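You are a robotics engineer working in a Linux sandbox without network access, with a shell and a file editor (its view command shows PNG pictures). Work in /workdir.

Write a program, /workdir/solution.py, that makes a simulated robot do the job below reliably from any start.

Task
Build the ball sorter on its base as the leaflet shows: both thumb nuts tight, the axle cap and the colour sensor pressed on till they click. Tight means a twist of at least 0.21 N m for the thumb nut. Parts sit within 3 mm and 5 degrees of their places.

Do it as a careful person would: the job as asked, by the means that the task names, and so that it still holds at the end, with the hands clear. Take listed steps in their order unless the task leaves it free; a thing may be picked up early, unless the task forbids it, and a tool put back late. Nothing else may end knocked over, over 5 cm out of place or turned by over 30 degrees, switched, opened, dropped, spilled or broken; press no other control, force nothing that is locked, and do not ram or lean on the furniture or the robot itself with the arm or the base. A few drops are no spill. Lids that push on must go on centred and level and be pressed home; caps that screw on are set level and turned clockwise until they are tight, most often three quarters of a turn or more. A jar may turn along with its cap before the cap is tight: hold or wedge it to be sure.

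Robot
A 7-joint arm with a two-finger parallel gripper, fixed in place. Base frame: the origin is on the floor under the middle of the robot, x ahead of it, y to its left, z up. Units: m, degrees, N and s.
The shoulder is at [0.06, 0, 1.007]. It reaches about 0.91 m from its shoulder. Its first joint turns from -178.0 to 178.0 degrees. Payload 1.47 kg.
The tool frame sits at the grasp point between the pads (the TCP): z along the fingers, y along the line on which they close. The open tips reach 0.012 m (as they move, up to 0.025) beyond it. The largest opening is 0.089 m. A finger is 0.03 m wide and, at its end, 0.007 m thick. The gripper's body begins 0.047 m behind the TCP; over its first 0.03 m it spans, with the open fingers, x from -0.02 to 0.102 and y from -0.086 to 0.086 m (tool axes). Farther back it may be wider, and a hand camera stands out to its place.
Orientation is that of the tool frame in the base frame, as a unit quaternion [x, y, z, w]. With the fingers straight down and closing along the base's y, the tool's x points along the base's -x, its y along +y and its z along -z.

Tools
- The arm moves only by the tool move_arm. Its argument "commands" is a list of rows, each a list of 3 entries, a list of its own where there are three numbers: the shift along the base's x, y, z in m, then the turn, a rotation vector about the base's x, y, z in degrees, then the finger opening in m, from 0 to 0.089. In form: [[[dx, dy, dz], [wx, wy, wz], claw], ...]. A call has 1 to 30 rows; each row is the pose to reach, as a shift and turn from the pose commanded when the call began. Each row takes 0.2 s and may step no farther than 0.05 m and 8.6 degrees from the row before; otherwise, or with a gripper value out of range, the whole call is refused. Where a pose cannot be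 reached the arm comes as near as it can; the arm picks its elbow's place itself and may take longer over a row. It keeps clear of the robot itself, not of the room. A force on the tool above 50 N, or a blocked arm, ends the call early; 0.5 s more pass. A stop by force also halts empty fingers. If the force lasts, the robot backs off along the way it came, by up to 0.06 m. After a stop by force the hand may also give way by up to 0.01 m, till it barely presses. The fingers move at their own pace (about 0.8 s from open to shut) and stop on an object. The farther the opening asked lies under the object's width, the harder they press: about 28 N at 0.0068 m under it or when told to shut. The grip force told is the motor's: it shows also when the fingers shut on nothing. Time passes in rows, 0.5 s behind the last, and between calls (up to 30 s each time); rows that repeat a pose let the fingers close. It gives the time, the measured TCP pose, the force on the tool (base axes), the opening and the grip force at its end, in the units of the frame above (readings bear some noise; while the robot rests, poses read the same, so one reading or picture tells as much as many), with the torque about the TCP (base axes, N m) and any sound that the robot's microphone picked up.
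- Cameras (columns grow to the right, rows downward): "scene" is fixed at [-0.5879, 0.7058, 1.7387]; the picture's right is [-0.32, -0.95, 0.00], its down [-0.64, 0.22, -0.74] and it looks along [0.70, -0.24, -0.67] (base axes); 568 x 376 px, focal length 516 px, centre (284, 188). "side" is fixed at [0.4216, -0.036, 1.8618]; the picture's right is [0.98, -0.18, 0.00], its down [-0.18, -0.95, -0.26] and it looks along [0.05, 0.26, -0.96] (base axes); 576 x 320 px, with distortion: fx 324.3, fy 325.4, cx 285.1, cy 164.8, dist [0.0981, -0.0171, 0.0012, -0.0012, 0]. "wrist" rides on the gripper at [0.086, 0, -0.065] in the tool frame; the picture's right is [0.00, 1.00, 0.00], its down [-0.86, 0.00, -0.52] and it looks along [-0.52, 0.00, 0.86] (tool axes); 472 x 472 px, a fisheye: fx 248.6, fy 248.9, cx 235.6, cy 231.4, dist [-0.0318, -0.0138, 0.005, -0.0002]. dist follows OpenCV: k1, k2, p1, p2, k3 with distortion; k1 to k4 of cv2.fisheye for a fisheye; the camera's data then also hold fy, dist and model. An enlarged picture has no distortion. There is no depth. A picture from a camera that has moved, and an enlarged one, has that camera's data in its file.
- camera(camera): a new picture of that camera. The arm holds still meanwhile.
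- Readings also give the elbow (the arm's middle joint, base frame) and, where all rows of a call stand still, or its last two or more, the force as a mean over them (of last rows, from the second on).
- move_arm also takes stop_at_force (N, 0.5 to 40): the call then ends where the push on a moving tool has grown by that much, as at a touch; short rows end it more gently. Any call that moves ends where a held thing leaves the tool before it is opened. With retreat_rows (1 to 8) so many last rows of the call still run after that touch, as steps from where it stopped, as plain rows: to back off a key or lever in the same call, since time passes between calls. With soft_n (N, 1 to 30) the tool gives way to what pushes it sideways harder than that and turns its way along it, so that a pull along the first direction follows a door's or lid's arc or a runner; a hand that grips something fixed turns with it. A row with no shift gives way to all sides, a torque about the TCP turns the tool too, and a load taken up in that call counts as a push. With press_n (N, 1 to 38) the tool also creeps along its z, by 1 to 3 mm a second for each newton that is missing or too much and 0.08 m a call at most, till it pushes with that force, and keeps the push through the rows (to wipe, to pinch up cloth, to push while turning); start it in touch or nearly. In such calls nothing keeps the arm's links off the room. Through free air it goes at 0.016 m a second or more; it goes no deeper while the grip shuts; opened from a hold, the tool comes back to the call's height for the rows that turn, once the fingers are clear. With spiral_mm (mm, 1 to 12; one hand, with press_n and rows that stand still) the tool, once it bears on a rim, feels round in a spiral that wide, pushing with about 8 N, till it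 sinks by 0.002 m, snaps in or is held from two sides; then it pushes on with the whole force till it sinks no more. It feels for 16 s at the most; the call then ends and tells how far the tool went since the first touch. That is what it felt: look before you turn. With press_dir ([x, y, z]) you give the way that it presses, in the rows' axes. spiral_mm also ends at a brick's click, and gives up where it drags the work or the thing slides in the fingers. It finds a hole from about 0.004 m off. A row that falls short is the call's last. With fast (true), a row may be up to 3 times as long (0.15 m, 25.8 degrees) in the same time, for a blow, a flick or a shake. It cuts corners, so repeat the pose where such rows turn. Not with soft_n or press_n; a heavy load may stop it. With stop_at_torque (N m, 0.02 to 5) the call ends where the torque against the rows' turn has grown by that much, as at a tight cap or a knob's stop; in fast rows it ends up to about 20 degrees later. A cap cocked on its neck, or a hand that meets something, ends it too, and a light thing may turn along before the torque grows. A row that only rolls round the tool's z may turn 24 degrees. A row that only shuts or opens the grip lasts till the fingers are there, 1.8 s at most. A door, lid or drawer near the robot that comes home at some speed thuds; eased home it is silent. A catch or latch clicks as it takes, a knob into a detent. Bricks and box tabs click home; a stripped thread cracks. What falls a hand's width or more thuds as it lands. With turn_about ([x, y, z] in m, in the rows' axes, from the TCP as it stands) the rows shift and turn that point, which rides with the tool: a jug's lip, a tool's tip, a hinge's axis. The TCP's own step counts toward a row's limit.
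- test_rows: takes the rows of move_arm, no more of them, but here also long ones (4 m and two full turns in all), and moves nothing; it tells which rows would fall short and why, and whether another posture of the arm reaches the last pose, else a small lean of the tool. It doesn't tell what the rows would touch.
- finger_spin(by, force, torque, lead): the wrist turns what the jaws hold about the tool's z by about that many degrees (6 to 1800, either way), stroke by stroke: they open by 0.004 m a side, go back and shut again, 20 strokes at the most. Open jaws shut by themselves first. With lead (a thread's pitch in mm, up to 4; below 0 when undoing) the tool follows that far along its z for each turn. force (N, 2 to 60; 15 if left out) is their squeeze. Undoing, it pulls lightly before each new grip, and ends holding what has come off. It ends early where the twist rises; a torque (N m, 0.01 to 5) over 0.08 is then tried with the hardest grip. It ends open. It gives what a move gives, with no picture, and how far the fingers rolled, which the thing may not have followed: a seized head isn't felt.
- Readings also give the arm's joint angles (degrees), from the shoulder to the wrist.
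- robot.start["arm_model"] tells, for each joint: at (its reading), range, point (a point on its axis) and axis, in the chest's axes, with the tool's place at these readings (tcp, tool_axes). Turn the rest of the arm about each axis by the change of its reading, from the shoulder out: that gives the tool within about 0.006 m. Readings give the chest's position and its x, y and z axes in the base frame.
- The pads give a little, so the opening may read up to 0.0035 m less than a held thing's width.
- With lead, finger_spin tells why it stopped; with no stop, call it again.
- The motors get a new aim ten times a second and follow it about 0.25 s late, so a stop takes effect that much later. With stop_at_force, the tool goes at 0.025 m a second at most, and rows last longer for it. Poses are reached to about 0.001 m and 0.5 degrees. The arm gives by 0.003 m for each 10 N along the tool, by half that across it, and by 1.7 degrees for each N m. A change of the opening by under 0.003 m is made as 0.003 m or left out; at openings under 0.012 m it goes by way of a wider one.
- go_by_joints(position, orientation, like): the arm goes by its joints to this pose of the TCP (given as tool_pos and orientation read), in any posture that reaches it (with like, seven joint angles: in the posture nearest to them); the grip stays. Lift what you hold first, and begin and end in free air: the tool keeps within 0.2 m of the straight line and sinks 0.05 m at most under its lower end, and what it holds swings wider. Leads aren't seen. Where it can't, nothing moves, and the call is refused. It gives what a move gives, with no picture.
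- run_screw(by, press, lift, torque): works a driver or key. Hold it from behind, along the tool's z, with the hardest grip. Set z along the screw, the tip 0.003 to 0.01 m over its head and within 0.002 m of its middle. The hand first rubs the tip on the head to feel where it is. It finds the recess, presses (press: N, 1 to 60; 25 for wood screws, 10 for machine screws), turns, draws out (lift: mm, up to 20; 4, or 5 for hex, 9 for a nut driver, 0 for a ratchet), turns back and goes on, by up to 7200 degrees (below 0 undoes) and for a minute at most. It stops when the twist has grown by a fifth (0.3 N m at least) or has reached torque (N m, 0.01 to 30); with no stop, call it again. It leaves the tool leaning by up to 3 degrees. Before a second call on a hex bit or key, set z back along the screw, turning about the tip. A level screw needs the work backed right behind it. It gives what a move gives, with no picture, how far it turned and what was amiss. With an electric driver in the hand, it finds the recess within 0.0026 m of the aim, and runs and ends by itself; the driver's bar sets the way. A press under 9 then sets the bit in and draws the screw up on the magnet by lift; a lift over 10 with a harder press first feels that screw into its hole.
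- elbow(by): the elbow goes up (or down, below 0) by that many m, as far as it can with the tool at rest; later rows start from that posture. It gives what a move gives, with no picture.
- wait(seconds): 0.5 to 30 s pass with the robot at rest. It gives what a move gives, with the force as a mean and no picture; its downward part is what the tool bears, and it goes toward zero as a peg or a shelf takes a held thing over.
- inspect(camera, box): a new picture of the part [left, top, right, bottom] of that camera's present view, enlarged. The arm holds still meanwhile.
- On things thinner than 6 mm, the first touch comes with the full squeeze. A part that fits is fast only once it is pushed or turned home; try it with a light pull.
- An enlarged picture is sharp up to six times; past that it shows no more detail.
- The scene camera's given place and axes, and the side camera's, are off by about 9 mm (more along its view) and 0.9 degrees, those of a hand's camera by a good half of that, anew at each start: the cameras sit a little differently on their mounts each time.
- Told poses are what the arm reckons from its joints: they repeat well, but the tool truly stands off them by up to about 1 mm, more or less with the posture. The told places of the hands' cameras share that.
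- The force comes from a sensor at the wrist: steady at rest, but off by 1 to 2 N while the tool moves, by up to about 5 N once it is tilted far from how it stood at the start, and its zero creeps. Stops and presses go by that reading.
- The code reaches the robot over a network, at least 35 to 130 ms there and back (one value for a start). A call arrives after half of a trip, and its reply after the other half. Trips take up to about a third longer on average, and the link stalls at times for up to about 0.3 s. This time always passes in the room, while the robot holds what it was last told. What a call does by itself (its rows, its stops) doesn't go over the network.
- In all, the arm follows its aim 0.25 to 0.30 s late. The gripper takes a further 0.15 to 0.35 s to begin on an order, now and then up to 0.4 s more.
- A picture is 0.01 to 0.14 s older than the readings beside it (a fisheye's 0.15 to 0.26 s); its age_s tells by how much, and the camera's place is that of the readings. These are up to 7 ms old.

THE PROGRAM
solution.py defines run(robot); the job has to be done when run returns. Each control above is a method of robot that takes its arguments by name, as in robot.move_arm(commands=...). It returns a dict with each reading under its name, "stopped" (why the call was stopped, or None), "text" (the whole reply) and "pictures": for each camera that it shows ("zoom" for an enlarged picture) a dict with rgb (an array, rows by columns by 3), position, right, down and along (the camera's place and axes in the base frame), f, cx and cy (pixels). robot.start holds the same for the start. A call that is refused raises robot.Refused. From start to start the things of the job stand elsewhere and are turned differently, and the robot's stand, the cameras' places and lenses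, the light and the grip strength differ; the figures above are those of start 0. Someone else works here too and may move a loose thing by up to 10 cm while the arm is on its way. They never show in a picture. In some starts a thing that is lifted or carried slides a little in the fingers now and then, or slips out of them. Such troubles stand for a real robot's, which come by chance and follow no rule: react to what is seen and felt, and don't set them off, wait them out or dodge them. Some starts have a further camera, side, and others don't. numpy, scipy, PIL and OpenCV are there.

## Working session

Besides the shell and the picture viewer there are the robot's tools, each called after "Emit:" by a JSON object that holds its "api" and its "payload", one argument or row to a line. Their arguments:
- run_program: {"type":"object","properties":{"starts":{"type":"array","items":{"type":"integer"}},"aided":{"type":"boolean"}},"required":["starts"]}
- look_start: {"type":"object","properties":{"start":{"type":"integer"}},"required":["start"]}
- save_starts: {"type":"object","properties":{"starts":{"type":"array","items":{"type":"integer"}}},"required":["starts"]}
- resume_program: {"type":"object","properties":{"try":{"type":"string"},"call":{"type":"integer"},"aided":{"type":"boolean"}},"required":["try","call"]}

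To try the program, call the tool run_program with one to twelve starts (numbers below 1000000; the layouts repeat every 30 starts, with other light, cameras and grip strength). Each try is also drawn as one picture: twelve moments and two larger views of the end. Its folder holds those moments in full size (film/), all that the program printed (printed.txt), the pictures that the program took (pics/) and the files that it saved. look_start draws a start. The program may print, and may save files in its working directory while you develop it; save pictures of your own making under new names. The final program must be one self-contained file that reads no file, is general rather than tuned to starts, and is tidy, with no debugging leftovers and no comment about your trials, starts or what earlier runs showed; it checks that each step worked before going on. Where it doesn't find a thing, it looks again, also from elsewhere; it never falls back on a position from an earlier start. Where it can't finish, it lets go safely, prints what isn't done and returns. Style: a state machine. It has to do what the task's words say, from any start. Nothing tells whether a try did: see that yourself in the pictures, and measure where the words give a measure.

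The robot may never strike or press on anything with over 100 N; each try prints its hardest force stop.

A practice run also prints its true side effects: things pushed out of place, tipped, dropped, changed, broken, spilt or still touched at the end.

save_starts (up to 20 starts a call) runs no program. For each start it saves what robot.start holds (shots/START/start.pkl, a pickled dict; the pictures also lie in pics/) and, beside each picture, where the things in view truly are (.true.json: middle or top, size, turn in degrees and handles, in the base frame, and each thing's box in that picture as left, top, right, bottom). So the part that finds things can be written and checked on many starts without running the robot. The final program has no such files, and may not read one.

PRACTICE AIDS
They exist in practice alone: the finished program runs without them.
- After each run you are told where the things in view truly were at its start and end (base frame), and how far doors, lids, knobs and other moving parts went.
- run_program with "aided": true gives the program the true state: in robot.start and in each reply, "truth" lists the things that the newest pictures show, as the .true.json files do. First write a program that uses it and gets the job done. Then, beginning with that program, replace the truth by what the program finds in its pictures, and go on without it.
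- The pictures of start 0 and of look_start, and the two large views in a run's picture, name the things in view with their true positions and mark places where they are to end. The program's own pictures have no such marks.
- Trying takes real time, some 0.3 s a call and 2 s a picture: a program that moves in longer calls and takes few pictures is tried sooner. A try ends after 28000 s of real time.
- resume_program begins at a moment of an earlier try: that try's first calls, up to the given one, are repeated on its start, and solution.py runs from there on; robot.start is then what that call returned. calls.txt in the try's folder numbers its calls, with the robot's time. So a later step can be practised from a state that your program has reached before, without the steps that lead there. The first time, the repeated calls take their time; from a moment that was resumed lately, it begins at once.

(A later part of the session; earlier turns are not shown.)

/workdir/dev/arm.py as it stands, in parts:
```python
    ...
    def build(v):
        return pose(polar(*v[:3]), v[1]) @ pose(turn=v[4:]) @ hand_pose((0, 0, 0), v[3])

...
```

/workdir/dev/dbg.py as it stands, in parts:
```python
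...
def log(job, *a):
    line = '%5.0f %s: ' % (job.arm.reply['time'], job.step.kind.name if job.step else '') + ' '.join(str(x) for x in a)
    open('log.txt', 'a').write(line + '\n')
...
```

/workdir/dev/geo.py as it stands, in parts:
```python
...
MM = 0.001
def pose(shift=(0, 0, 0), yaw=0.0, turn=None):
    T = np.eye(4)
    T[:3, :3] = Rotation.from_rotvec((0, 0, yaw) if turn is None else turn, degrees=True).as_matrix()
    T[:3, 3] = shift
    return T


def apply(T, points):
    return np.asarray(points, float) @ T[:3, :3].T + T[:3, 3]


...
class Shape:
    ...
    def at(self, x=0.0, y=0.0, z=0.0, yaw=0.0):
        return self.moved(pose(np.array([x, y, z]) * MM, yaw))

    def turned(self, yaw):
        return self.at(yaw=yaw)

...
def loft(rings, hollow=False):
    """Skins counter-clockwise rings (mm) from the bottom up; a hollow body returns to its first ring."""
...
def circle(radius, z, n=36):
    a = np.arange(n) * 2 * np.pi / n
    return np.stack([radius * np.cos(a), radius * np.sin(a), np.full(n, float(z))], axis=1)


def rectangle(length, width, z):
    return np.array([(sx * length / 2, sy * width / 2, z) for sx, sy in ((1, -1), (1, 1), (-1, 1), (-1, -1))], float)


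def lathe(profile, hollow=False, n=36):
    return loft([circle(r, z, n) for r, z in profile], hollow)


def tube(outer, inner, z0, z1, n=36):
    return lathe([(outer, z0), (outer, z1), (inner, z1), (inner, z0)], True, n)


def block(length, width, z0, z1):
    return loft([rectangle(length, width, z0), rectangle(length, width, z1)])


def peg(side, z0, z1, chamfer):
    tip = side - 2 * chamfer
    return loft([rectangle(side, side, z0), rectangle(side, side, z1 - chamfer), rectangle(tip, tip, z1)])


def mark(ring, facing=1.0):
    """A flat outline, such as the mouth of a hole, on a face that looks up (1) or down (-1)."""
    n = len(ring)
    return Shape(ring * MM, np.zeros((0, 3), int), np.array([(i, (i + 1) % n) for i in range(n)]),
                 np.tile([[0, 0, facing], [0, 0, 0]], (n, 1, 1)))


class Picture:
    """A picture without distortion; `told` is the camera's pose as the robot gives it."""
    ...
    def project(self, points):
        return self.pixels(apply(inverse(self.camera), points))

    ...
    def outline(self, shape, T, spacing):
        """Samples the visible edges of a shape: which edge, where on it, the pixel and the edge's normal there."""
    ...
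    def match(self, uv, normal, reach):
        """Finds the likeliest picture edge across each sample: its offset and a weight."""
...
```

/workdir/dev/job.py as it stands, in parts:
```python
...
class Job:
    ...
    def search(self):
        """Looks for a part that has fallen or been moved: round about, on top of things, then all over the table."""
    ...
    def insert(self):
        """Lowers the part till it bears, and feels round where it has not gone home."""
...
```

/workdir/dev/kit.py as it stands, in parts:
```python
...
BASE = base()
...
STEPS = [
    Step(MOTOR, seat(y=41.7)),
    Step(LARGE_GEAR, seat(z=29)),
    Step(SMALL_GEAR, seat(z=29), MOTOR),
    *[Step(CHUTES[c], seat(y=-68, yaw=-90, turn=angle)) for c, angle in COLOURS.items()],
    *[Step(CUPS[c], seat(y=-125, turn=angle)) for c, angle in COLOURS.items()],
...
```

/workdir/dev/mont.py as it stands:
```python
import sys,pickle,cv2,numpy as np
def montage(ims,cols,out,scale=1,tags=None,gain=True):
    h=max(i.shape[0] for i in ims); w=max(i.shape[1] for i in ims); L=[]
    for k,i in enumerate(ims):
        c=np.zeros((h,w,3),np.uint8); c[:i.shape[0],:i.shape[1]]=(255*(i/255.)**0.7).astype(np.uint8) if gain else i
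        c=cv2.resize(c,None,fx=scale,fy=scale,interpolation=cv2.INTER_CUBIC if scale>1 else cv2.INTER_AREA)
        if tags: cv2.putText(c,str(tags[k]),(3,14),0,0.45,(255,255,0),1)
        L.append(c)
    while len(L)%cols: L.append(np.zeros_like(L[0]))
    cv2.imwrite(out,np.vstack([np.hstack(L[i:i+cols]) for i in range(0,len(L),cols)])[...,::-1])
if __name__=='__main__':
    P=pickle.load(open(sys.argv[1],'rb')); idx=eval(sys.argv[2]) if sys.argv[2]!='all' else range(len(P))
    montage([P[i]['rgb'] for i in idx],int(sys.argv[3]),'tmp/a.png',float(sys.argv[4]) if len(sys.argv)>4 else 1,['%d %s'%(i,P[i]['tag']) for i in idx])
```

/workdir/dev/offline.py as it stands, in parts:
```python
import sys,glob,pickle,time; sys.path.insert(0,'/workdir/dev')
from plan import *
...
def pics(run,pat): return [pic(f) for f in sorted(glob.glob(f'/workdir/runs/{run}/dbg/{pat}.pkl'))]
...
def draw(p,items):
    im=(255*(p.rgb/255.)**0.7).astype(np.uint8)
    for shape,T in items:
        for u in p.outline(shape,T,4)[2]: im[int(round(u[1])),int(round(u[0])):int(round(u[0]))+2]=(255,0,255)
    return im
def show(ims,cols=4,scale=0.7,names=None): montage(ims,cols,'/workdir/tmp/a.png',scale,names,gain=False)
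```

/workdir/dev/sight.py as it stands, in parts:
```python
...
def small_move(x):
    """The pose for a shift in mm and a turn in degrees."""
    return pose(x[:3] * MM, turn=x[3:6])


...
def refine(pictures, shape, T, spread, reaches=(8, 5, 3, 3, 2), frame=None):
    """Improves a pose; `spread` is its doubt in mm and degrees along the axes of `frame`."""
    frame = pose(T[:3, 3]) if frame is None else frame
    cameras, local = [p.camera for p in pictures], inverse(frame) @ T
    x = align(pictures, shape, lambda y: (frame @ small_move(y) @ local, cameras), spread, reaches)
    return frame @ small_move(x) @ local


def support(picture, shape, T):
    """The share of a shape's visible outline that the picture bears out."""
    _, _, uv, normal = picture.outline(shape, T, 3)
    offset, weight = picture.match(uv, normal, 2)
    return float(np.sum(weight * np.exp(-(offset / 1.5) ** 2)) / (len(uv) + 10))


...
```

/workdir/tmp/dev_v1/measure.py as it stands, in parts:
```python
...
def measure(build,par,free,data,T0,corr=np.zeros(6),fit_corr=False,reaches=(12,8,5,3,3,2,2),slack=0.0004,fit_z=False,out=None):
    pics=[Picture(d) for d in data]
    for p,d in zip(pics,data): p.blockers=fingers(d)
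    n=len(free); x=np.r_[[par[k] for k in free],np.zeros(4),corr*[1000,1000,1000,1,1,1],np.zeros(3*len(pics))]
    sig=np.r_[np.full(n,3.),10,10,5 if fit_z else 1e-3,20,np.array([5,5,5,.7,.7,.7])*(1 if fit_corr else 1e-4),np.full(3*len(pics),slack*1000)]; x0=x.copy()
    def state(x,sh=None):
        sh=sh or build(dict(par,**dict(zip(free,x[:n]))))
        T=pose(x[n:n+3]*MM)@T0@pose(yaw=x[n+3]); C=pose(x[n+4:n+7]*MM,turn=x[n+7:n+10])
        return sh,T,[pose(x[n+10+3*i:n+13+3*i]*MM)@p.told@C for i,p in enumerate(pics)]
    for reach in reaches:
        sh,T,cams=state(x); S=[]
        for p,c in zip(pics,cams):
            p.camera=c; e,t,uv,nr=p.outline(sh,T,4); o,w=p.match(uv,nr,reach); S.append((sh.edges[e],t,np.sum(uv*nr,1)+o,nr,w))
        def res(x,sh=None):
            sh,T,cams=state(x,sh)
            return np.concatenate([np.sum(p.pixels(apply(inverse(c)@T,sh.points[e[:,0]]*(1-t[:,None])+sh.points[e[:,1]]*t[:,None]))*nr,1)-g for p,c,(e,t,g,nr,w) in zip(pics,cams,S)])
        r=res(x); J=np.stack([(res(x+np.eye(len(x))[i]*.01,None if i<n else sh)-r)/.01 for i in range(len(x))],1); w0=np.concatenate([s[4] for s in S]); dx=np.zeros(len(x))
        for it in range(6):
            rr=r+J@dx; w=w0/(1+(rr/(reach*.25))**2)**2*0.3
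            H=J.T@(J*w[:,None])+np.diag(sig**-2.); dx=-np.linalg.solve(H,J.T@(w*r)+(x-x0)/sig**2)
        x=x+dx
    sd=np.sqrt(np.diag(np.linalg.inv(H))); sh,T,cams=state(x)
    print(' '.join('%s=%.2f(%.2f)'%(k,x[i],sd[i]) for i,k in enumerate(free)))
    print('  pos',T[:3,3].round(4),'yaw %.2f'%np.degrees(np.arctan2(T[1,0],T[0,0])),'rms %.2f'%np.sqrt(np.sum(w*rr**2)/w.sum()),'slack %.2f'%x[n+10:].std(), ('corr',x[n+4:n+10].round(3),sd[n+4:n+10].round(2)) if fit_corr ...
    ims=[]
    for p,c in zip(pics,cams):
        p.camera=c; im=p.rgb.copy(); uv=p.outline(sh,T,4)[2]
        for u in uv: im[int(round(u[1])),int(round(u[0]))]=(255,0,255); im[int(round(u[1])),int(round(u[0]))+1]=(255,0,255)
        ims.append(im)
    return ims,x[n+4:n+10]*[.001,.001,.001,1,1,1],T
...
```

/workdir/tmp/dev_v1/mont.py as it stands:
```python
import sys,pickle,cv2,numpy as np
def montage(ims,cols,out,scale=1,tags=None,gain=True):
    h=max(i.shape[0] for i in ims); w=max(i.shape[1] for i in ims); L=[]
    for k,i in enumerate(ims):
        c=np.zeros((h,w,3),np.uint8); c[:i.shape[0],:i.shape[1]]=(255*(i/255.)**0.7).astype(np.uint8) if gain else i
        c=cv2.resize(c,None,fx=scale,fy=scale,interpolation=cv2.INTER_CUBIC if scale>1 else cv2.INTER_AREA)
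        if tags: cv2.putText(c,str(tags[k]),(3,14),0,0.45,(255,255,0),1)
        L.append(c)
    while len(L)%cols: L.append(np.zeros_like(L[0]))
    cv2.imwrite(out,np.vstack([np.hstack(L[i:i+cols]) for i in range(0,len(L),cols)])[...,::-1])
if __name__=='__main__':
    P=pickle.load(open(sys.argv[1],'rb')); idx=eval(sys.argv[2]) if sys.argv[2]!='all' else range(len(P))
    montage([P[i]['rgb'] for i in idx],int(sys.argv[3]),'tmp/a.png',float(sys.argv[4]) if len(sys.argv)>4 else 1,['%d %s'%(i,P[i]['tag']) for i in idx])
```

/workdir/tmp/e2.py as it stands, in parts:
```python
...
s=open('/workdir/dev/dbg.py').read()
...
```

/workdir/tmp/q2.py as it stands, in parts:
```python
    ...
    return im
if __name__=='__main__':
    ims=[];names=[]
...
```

View /workdir/tmp/a.png

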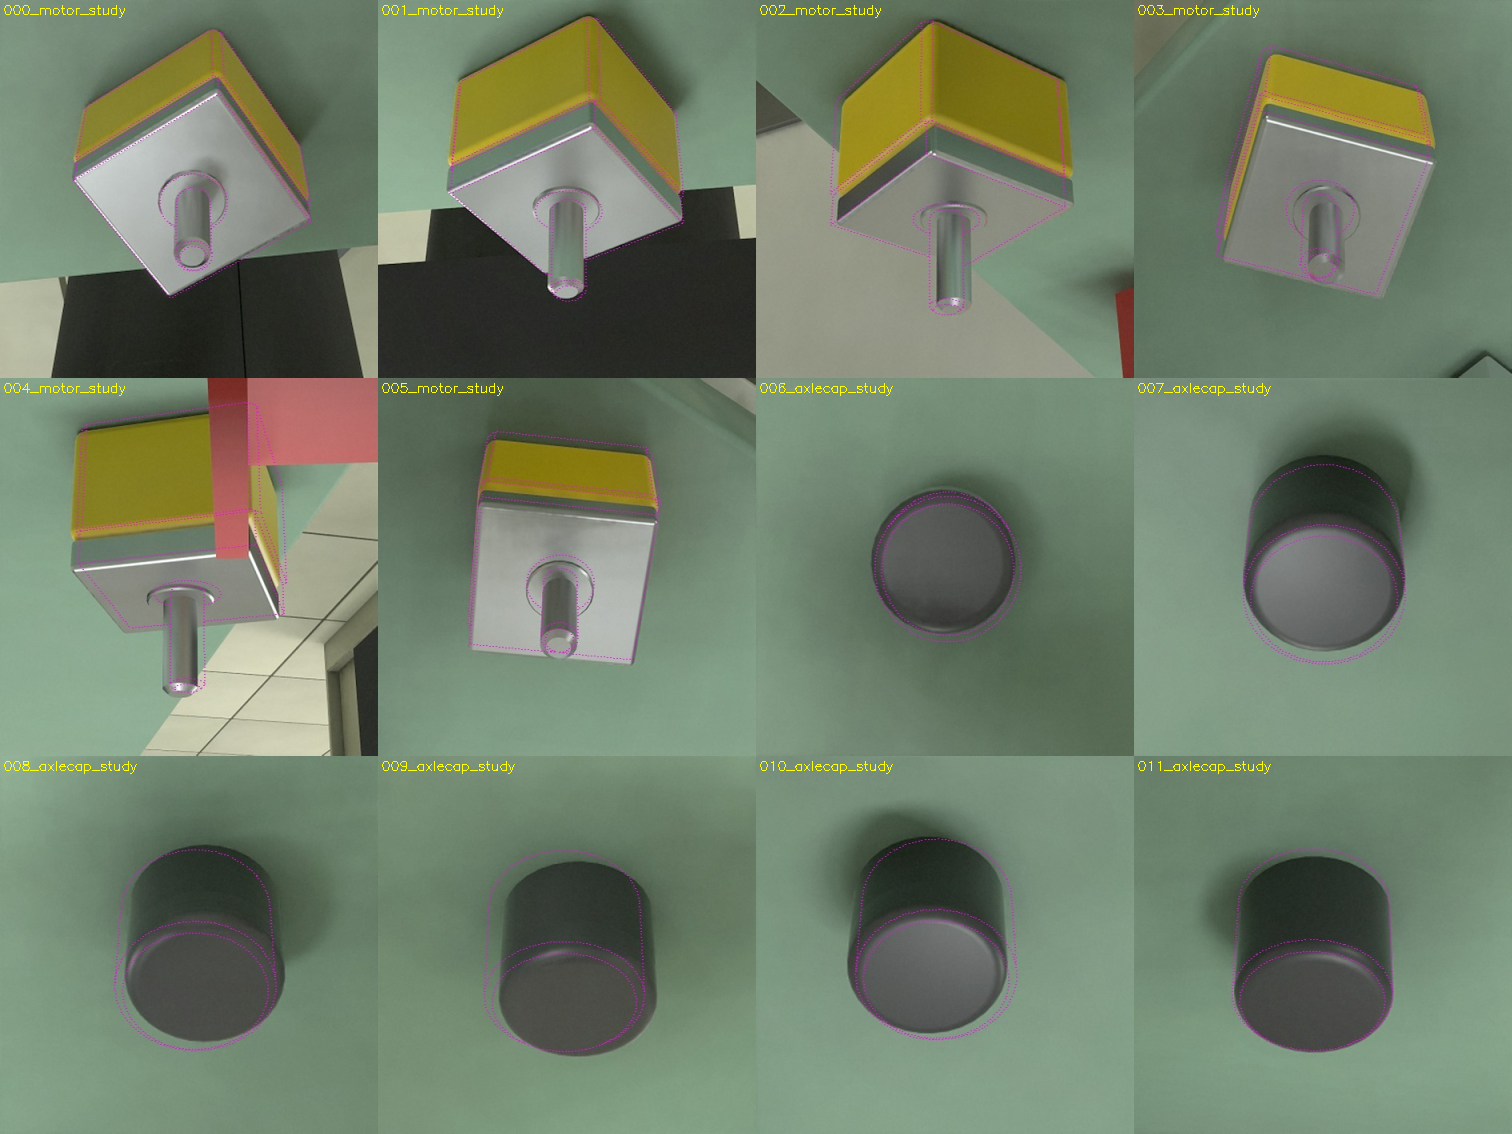

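```bash
cd /workdir && cat > tmp/m3.py <<'EOF'
import sys; sys.path.insert(0,'/workdir/dev')
from offline import *
kinds={s.kind.name.replace(' ',''):s.kind for s in STEPS}
def measure(name,build,par,runs,skip=()):
    free=list(par); P=[]; n=len(free)
    for run in runs:
        for i,p in enumerate(pics(run,'*'+name+'_study')):
            if (run,i) in skip: continue
            T=p.info['poses'][0]; sh=build(par)
            f=search(p,sh,[T@pose(yaw=a) for a in (-3,0,3)],0.005,0.0003)
            if not f: continue
            T=refine([p],sh,f[0][1],(1,1,1,0,0,2),(12,8,5,3))
            if support(p,sh,T)>0.15: P.append((p,T))
    x=np.r_[[par[k] for k in free],np.zeros(4*len(P))]; x0=x.copy(); sig=np.r_[np.full(n,1.5),np.tile([.5,.5,.5,1],len(P))]
    def state(x,sh=None):
        return sh or build(dict(zip(free,x[:n]))),[pose(x[n+4*i:n+4*i+3]*MM)@T@pose(yaw=x[n+4*i+3]) for i,(p,T) in enumerate(P)]
    for reach in (10,8,6,4,4,3,3):
        sh,Ts=state(x); S=[]
        for (p,_),T in zip(P,Ts):
            e,t,uv,nr=p.outline(sh,T,5); o,w=p.match(uv,nr,reach); S.append((sh.edges[e],t,np.sum(uv*nr,1)+o,nr,w))
        def res(x,sh=None):
            sh,Ts=state(x,sh)
            return np.concatenate([np.sum(p.project(apply(T,sh.points[e[:,0]]*(1-t[:,None])+sh.points[e[:,1]]*t[:,None]))*nr,1)-g for (p,_),T,(e,t,g,nr,w) in zip(P,Ts,S)])
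        r=res(x); J=np.stack([(res(x+np.eye(len(x))[i]*.01,None if i<n else sh)-r)/.01 for i in range(len(x))],1); w0=np.concatenate([s[4] for s in S]); dx=np.zeros(len(x))
        for it in range(6):
            rr=r+J@dx; w=w0/(1+(rr/(reach*.4))**2)**2*0.01
            H=J.T@(J*w[:,None])+np.diag(sig**-2.); dx=-np.linalg.solve(H,J.T@(w*r)+(x-x0)/sig**2)
        x=x+dx
    sd=np.sqrt(np.diag(np.linalg.inv(H))); sh,Ts=state(x)
    print(name,len(P),' '.join('%s=%.2f(%.2f)'%(k,x[i],sd[i]) for i,k in enumerate(free)),'sup',np.round([support(p,sh,T) for (p,_),T in zip(P,Ts)],2))
    return [draw(p,[(sh,T)]) for (p,_),T in zip(P,Ts)]
def rr(l,w,r,z,n=4):
    a=np.radians(np.linspace(0,90,n+1)); out=[]
    for k,(sx,sy) in enumerate(((1,1),(-1,1),(-1,-1),(1,-1))):
        out+=[(sx*(l/2-r)+r*np.cos(t+k*np.pi/2),sy*(w/2-r)+r*np.sin(t+k*np.pi/2),z) for t in a]
    return np.array(out)
def rbox(l,w,z0,z1,r,n=4):
    a=np.radians(np.linspace(0,90,n+1))
    L=[(r*(1-np.sin(t)),z0+r*(1-np.cos(t))) for t in a]+[(r*(1-np.cos(t)),z1-r+r*np.sin(t)) for t in a]
    return loft([rr(l-2*d,w-2*d,max(r-d,0.05),z) for d,z in L])
def arc(R,h,r,n=4): return [(R-r+r*np.cos(t),h-r+r*np.sin(t)) for t in np.radians(np.linspace(0,90,n+1))]
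if __name__=='__main__':
    R=['021_start26','021_start18']; ims=[]
    ims+=measure('motor',lambda p:rbox(p['s'],p['s'],0,p['h'],p['r'])+block(p['t'],p['t'],p['h0'],p['h1'])+lathe([(p['b'],p['h1']),(p['b'],p['h2'])],n=24)+lathe([(p['a'],p['h2']),(p['a'],p['H']-.7),(p['a']-.7,p['H'])],n=24),dict(s=32,h=23,r=1.5,t=31,h0=22.5,h1=28,b=6,h2=29,a=3,H=46),R[:1],[(R[0],4)])[:4]
    ims+=measure('axlecap',lambda p:lathe([(p['R']-p['c'],0),(p['R'],p['c'])]+arc(p['R'],p['h'],p['r']),n=36),dict(R=10,h=17.5,r=2,c=.3),R)[1:5]
    ims+=measure('coloursensor',lambda p:block(p['l'],p['w'],0,p['h']).at(x=11.5)+mark(circle(p['r'],p['h'],20)).at(x=p['x']),dict(l=45,w=22,h=20,r=5,x=25),R)[1:3]
    ims+=measure('thumbnut',lambda p:lathe([(p['r'],0),(p['r'],p['t'])],n=20)+tube(p['R'],p['b'],p['t'],p['h'],24),dict(r=8.5,t=6,R=15,b=4.3,h=18),R)[1:3]
    show(ims,4,0.8)
EOF
python3 tmp/m3.py
```

```text
motor 5 s=32.07(0.35) h=22.96(1.39) r=1.68(0.65) t=30.97(0.17) h0=22.66(0.30) h1=27.93(0.27) b=5.86(0.15) h2=28.82(0.37) a=3.04(0.11) H=46.18(0.35) sup [0.72 0.7  0.7  0.61 0.56]
axlecap 12 R=9.99(0.05) h=17.43(0.60) r=1.89(0.86) c=0.31(0.31) sup [0.74 0.83 0.75 0.83 0.85 0.86 0.73 0.76 0.73 0.76 0.79 0.83]
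coloursensor 11 l=45.10(0.15) w=21.98(0.10) h=19.93(0.12) r=4.83(0.16) x=25.12(0.22) sup [0.75 0.75 0.61 0.72 0.79 0.8  0.79 0.69 0.66 0.71 0.65]
thumbnut 12 r=9.26(0.24) t=5.94(0.19) R=14.91(0.05) b=4.27(0.06) h=18.02(0.17) sup [0.53 0.61 0.63 0.58 0.66 0.57 0.49 0.6  0.6  0.56 0.67 0.55]
```

View /workdir/tmp/a.png

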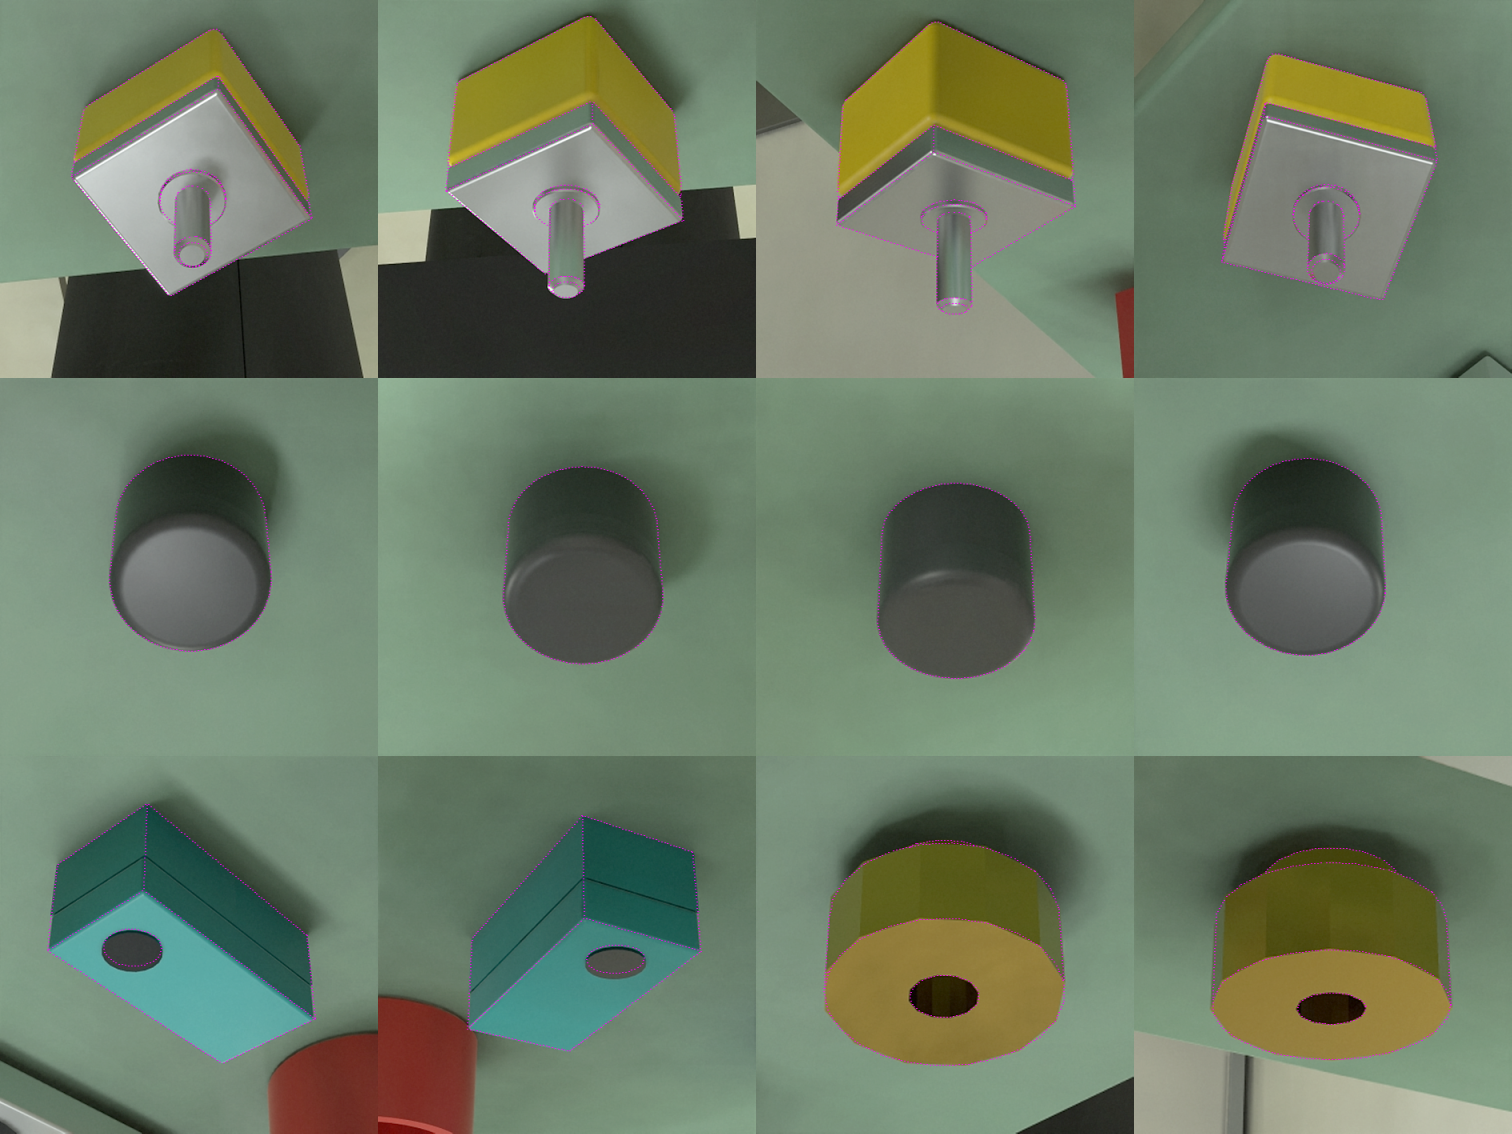

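```bash
cd /workdir && cat > tmp/m4.py <<'EOF'
import sys; sys.path.insert(0,'/workdir/tmp')
from m3 import *
def ch(p):
    def U(x):
        w,i,h,t=p['w']/2,p['wi']/2,p['h'],p['t']; fl=p['z0']-p['sl']/10*x
        return np.array([(x+p['sk']/10*v,y,fl+v) for y,v in((-i,h),(-w,h),(-w,0),(w,0),(w,h),(i,h),(i,t),(-i,t))])
    top=rectangle(p['pl'],p['w']-.02,p['z0']+1); top[:,2]-=top[:,0]*p['sl']/10
    return loft([U(-p['a']),U(p['b'])])+loft([rectangle(p['pl'],p['w']-.02,0),top])
R=['021_start26','021_start18']; ims=[]
ims+=measure('redchute',ch,dict(w=24,wi=18,h=12.8,t=3,sl=2.4,z0=37,a=33.5,b=33.5,pl=24,sk=0),R)[1:4]
ims+=measure('redcup',lambda p:lathe([(p['R']-p['c'],0),(p['R'],p['c']),(p['R'],p['h']),(p['r'],p['h']),(p['r'],p['t'])]),dict(R=22,h=28,r=19,t=3,c=.3),R)[2:3]
ims+=measure('feedtube',lambda p:block(p['l'],p['w'],0,p['h']).at(x=3.5)+tube(p['R'],p['r'],p['z0'],p['z1'],28).at(x=p['x'])+block(5,p['aw'],p['a0'],p['a1']).at(x=20.3),dict(l=29,w=22,h=30,R=12,r=8.7,z0=17,z1=46,x=34,aw=10,a0=18,a1=28),R)[1:4]
ims+=measure('sensorbracket',lambda p:block(p['l'],p['w'],0,p['h']).at(x=3.5)+peg(p['s'],p['h'],p['H'],p['c']).at(x=p['x']),dict(l=29,w=22,h=30,s=10,H=40,c=1.2,x=9),R)[1:3]
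ims+=measure('hopper',lambda p:lathe([(p['r'],0),(p['r'],p['t']),(p['R'],p['h']),(p['Ri'],p['h']),(p['b'],p['t2']),(12.3,13),(12.3,0)],True),dict(r=15.5,t=16,R=28,Ri=24.7,h=42,b=8.9,t2=16),R)[1:4]
show(ims,4,0.8)
EOF
python3 tmp/m4.py
```

```text
redchute 12 w=24.04(0.12) wi=17.90(0.14) h=12.94(0.17) t=2.97(0.22) sl=2.41(0.03) z0=36.89(0.21) a=33.66(0.20) b=33.29(0.21) pl=23.84(0.29) sk=-0.04(0.19) sup [0.76 0.73 0.79 0.8  0.76 0.8  0.78 0.76 0.79 0.75 0.82 0.76]
redcup 12 R=22.05(0.04) h=27.95(0.18) r=18.96(0.05) t=3.95(0.26) c=0.78(0.22) sup [0.89 0.9  0.85 0.9  0.87 0.9  0.86 0.88 0.89 0.88 0.78 0.86]
feedtube 12 l=29.04(0.16) w=22.02(0.16) h=29.98(0.16) R=11.99(0.06) r=8.73(0.09) z0=16.97(0.24) z1=46.00(0.15) x=33.96(0.11) aw=10.02(0.56) a0=17.95(0.57) a1=29.81(0.41) sup [0.67 0.83 0.86 0.82 0.85 0.83 0.7  0.84 0.8  0.77 0.79 0.8 ]
sensorbracket 12 l=29.01(0.09) w=22.03(0.09) h=29.98(0.10) s=10.04(0.09) H=39.97(0.12) c=1.21(0.08) x=8.99(0.07) sup [0.71 0.75 0.79 0.78 0.7  0.81 0.71 0.78 0.75 0.72 0.68 0.8 ]
hopper 12 r=15.51(0.10) t=16.16(1.47) R=28.01(0.05) Ri=24.72(0.07) h=41.95(0.14) b=8.85(0.19) t2=16.03(0.37) sup [0.83 0.75 0.73 0.77 0.73 0.8  0.8  0.75 0.73 0.79 0.73 0.78]
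```

View /workdir/tmp/a.png

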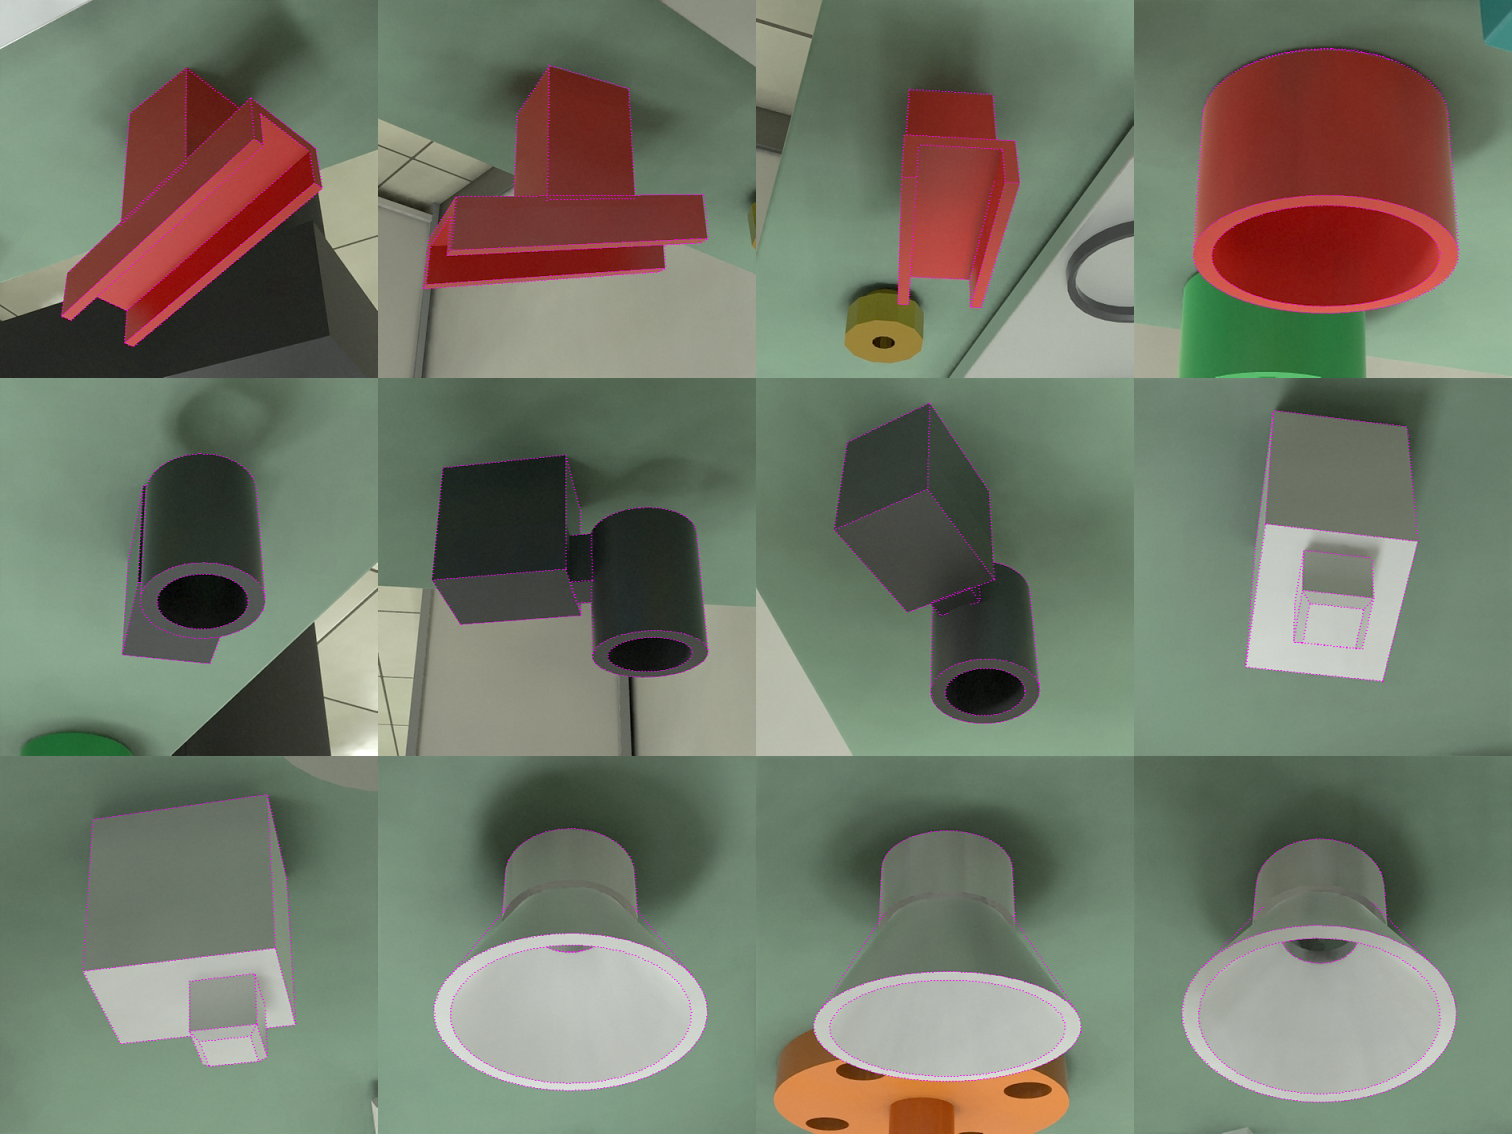

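```bash
cd /workdir && cat > tmp/m5.py <<'EOF'
import sys; sys.path.insert(0,'/workdir/tmp')
from m3 import *
def base(p):
    s=block(p['bw'],p['b1']+p['b0'],-p['bt'],0).at(y=(p['b1']-p['b0'])/2)
    for k in(-1,0,1):
        s=s+tube(p['ro'],p['ri'],0,p['rh']).at(y=-p['rr']).turned(k*50)+peg(10,0,p['ph'],1.2).at(y=-p['pr']).turned(k*50)
    s=s+loft([rectangle(p['mo'],p['mo'],0),rectangle(p['mo'],p['mo'],p['mh']),rectangle(p['mi'],p['mi'],p['mh']),rectangle(p['mi'],p['mi'],0)],True).at(y=p['my'])
    s=s+lathe([(8,0),(8,p['h0']),(4,p['h0']),(4,p['h1']),(3,p['h1']),(3,p['h2']-1),(2,p['h2'])],n=24)
    for k in(-1,1): s=s+lathe([(p['rod'],0),(p['rod'],p['rodh'])],n=24).at(x=k*p['rx'])
    return s
par=dict(bw=255,b1=69.6,b0=154.4,bt=10,ro=25.4,ri=22.7,rh=5,rr=125,ph=15,pr=68,mo=39,mi=33,mh=8,my=42,h0=28.7,h1=99,h2=109,rod=4,rodh=85.5,rx=98)
def revive(d):
    p=Picture.__new__(Picture); p.__dict__.update(d); p.maps={}; p.tone=cv2.GaussianBlur(np.log(p.rgb.astype(np.float32)+40),(0,0),0.9); return p
P=[]
for run in ('021_start26','021_start18'):
    C=pickle.load(open(f'/workdir/runs/{run}/cal.pkl','rb'))
    for d in C[:-2]:
        p=revive(d); P.append((p,refine([p],BASE,search(p,BASE,[C[-2]],0.01,0.001)[0][1],(5,5,5,1,1,1))))
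for s in (2,7,10,13,26,28):
    for p in pics(f'020_start{s}','*motor_hover')[:1]+pics(f'020_start{s}','*redchute_hover')[:1]: P.append((p,p.info['poses'][0]))
free=list(par); n=len(free); build=base
x=np.r_[[par[k] for k in free],np.zeros(6*len(P))]; x0=x.copy(); sig=np.r_[np.full(n,1.0),np.tile([1,1,1,.15,.15,.3],len(P))]; sig[free.index('rx')]=0.01
def state(x,sh=None):
    return sh or build(dict(zip(free,x[:n]))),[T@small_move(x[n+6*i:n+6*i+6]) for i,(p,T) in enumerate(P)]
for reach in (5,4,3,3,2):
    sh,Ts=state(x); S=[]
    for (p,_),T in zip(P,Ts):
        e,t,uv,nr=p.outline(sh,T,5); o,w=p.match(uv,nr,reach); S.append((sh.edges[e],t,np.sum(uv*nr,1)+o,nr,w))
    def res(x,sh=None):
        sh,Ts=state(x,sh)
        return np.concatenate([np.sum(p.project(apply(T,sh.points[e[:,0]]*(1-t[:,None])+sh.points[e[:,1]]*t[:,None]))*nr,1)-g for (p,_),T,(e,t,g,nr,w) in zip(P,Ts,S)])
    r=res(x); J=np.stack([(res(x+np.eye(len(x))[i]*.01,None if i<n else sh)-r)/.01 for i in range(len(x))],1); w0=np.concatenate([s[4] for s in S]); dx=np.zeros(len(x))
    for it in range(6):
        rr=r+J@dx; w=w0/(1+(rr/(reach*.4))**2)**2*0.1
        H=J.T@(J*w[:,None])+np.diag(sig**-2.); dx=-np.linalg.solve(H,J.T@(w*r)+(x-x0)/sig**2)
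    x=x+dx
sd=np.sqrt(np.diag(np.linalg.inv(H))); sh,Ts=state(x)
print(' '.join('%s=%.2f(%.2f)'%(k,x[i],sd[i]) for i,k in enumerate(free)))
print(np.round([support(p,sh,T) for (p,_),T in zip(P,Ts)],2)); print(np.round([support(p,BASE,T) for p,T in P],2))
show([draw(P[i][0],[(sh,Ts[i])]) for i in (5,11,20,21,14,15)],3,1.0)
EOF
python3 tmp/m5.py
```

```text
bw=255.14(0.17) b1=69.66(0.08) b0=154.58(0.13) bt=9.45(0.19) ro=25.48(0.05) ri=22.67(0.05) rh=3.74(0.12) rr=125.09(0.10) ph=14.98(0.15) pr=68.03(0.10) mo=38.86(0.16) mi=33.12(0.18) mh=8.08(0.27) my=42.51(0.10) h0=28.89(0.42) h1=99.11(0.32) h2=108.81(0.23) rod=3.93(0.04) rodh=84.82(0.26) rx=98.00(0.01)
[0.75 0.76 0.73 0.74 0.78 0.75 0.7  0.77 0.71 0.68 0.79 0.71 0.77 0.68
 0.69 0.64 0.69 0.62 0.77 0.73 0.74 0.65 0.73 0.65]
[0.73 0.75 0.7  0.72 0.76 0.73 0.66 0.74 0.68 0.65 0.75 0.72 0.75 0.62
 0.64 0.62 0.66 0.59 0.73 0.72 0.71 0.61 0.68 0.59]
```

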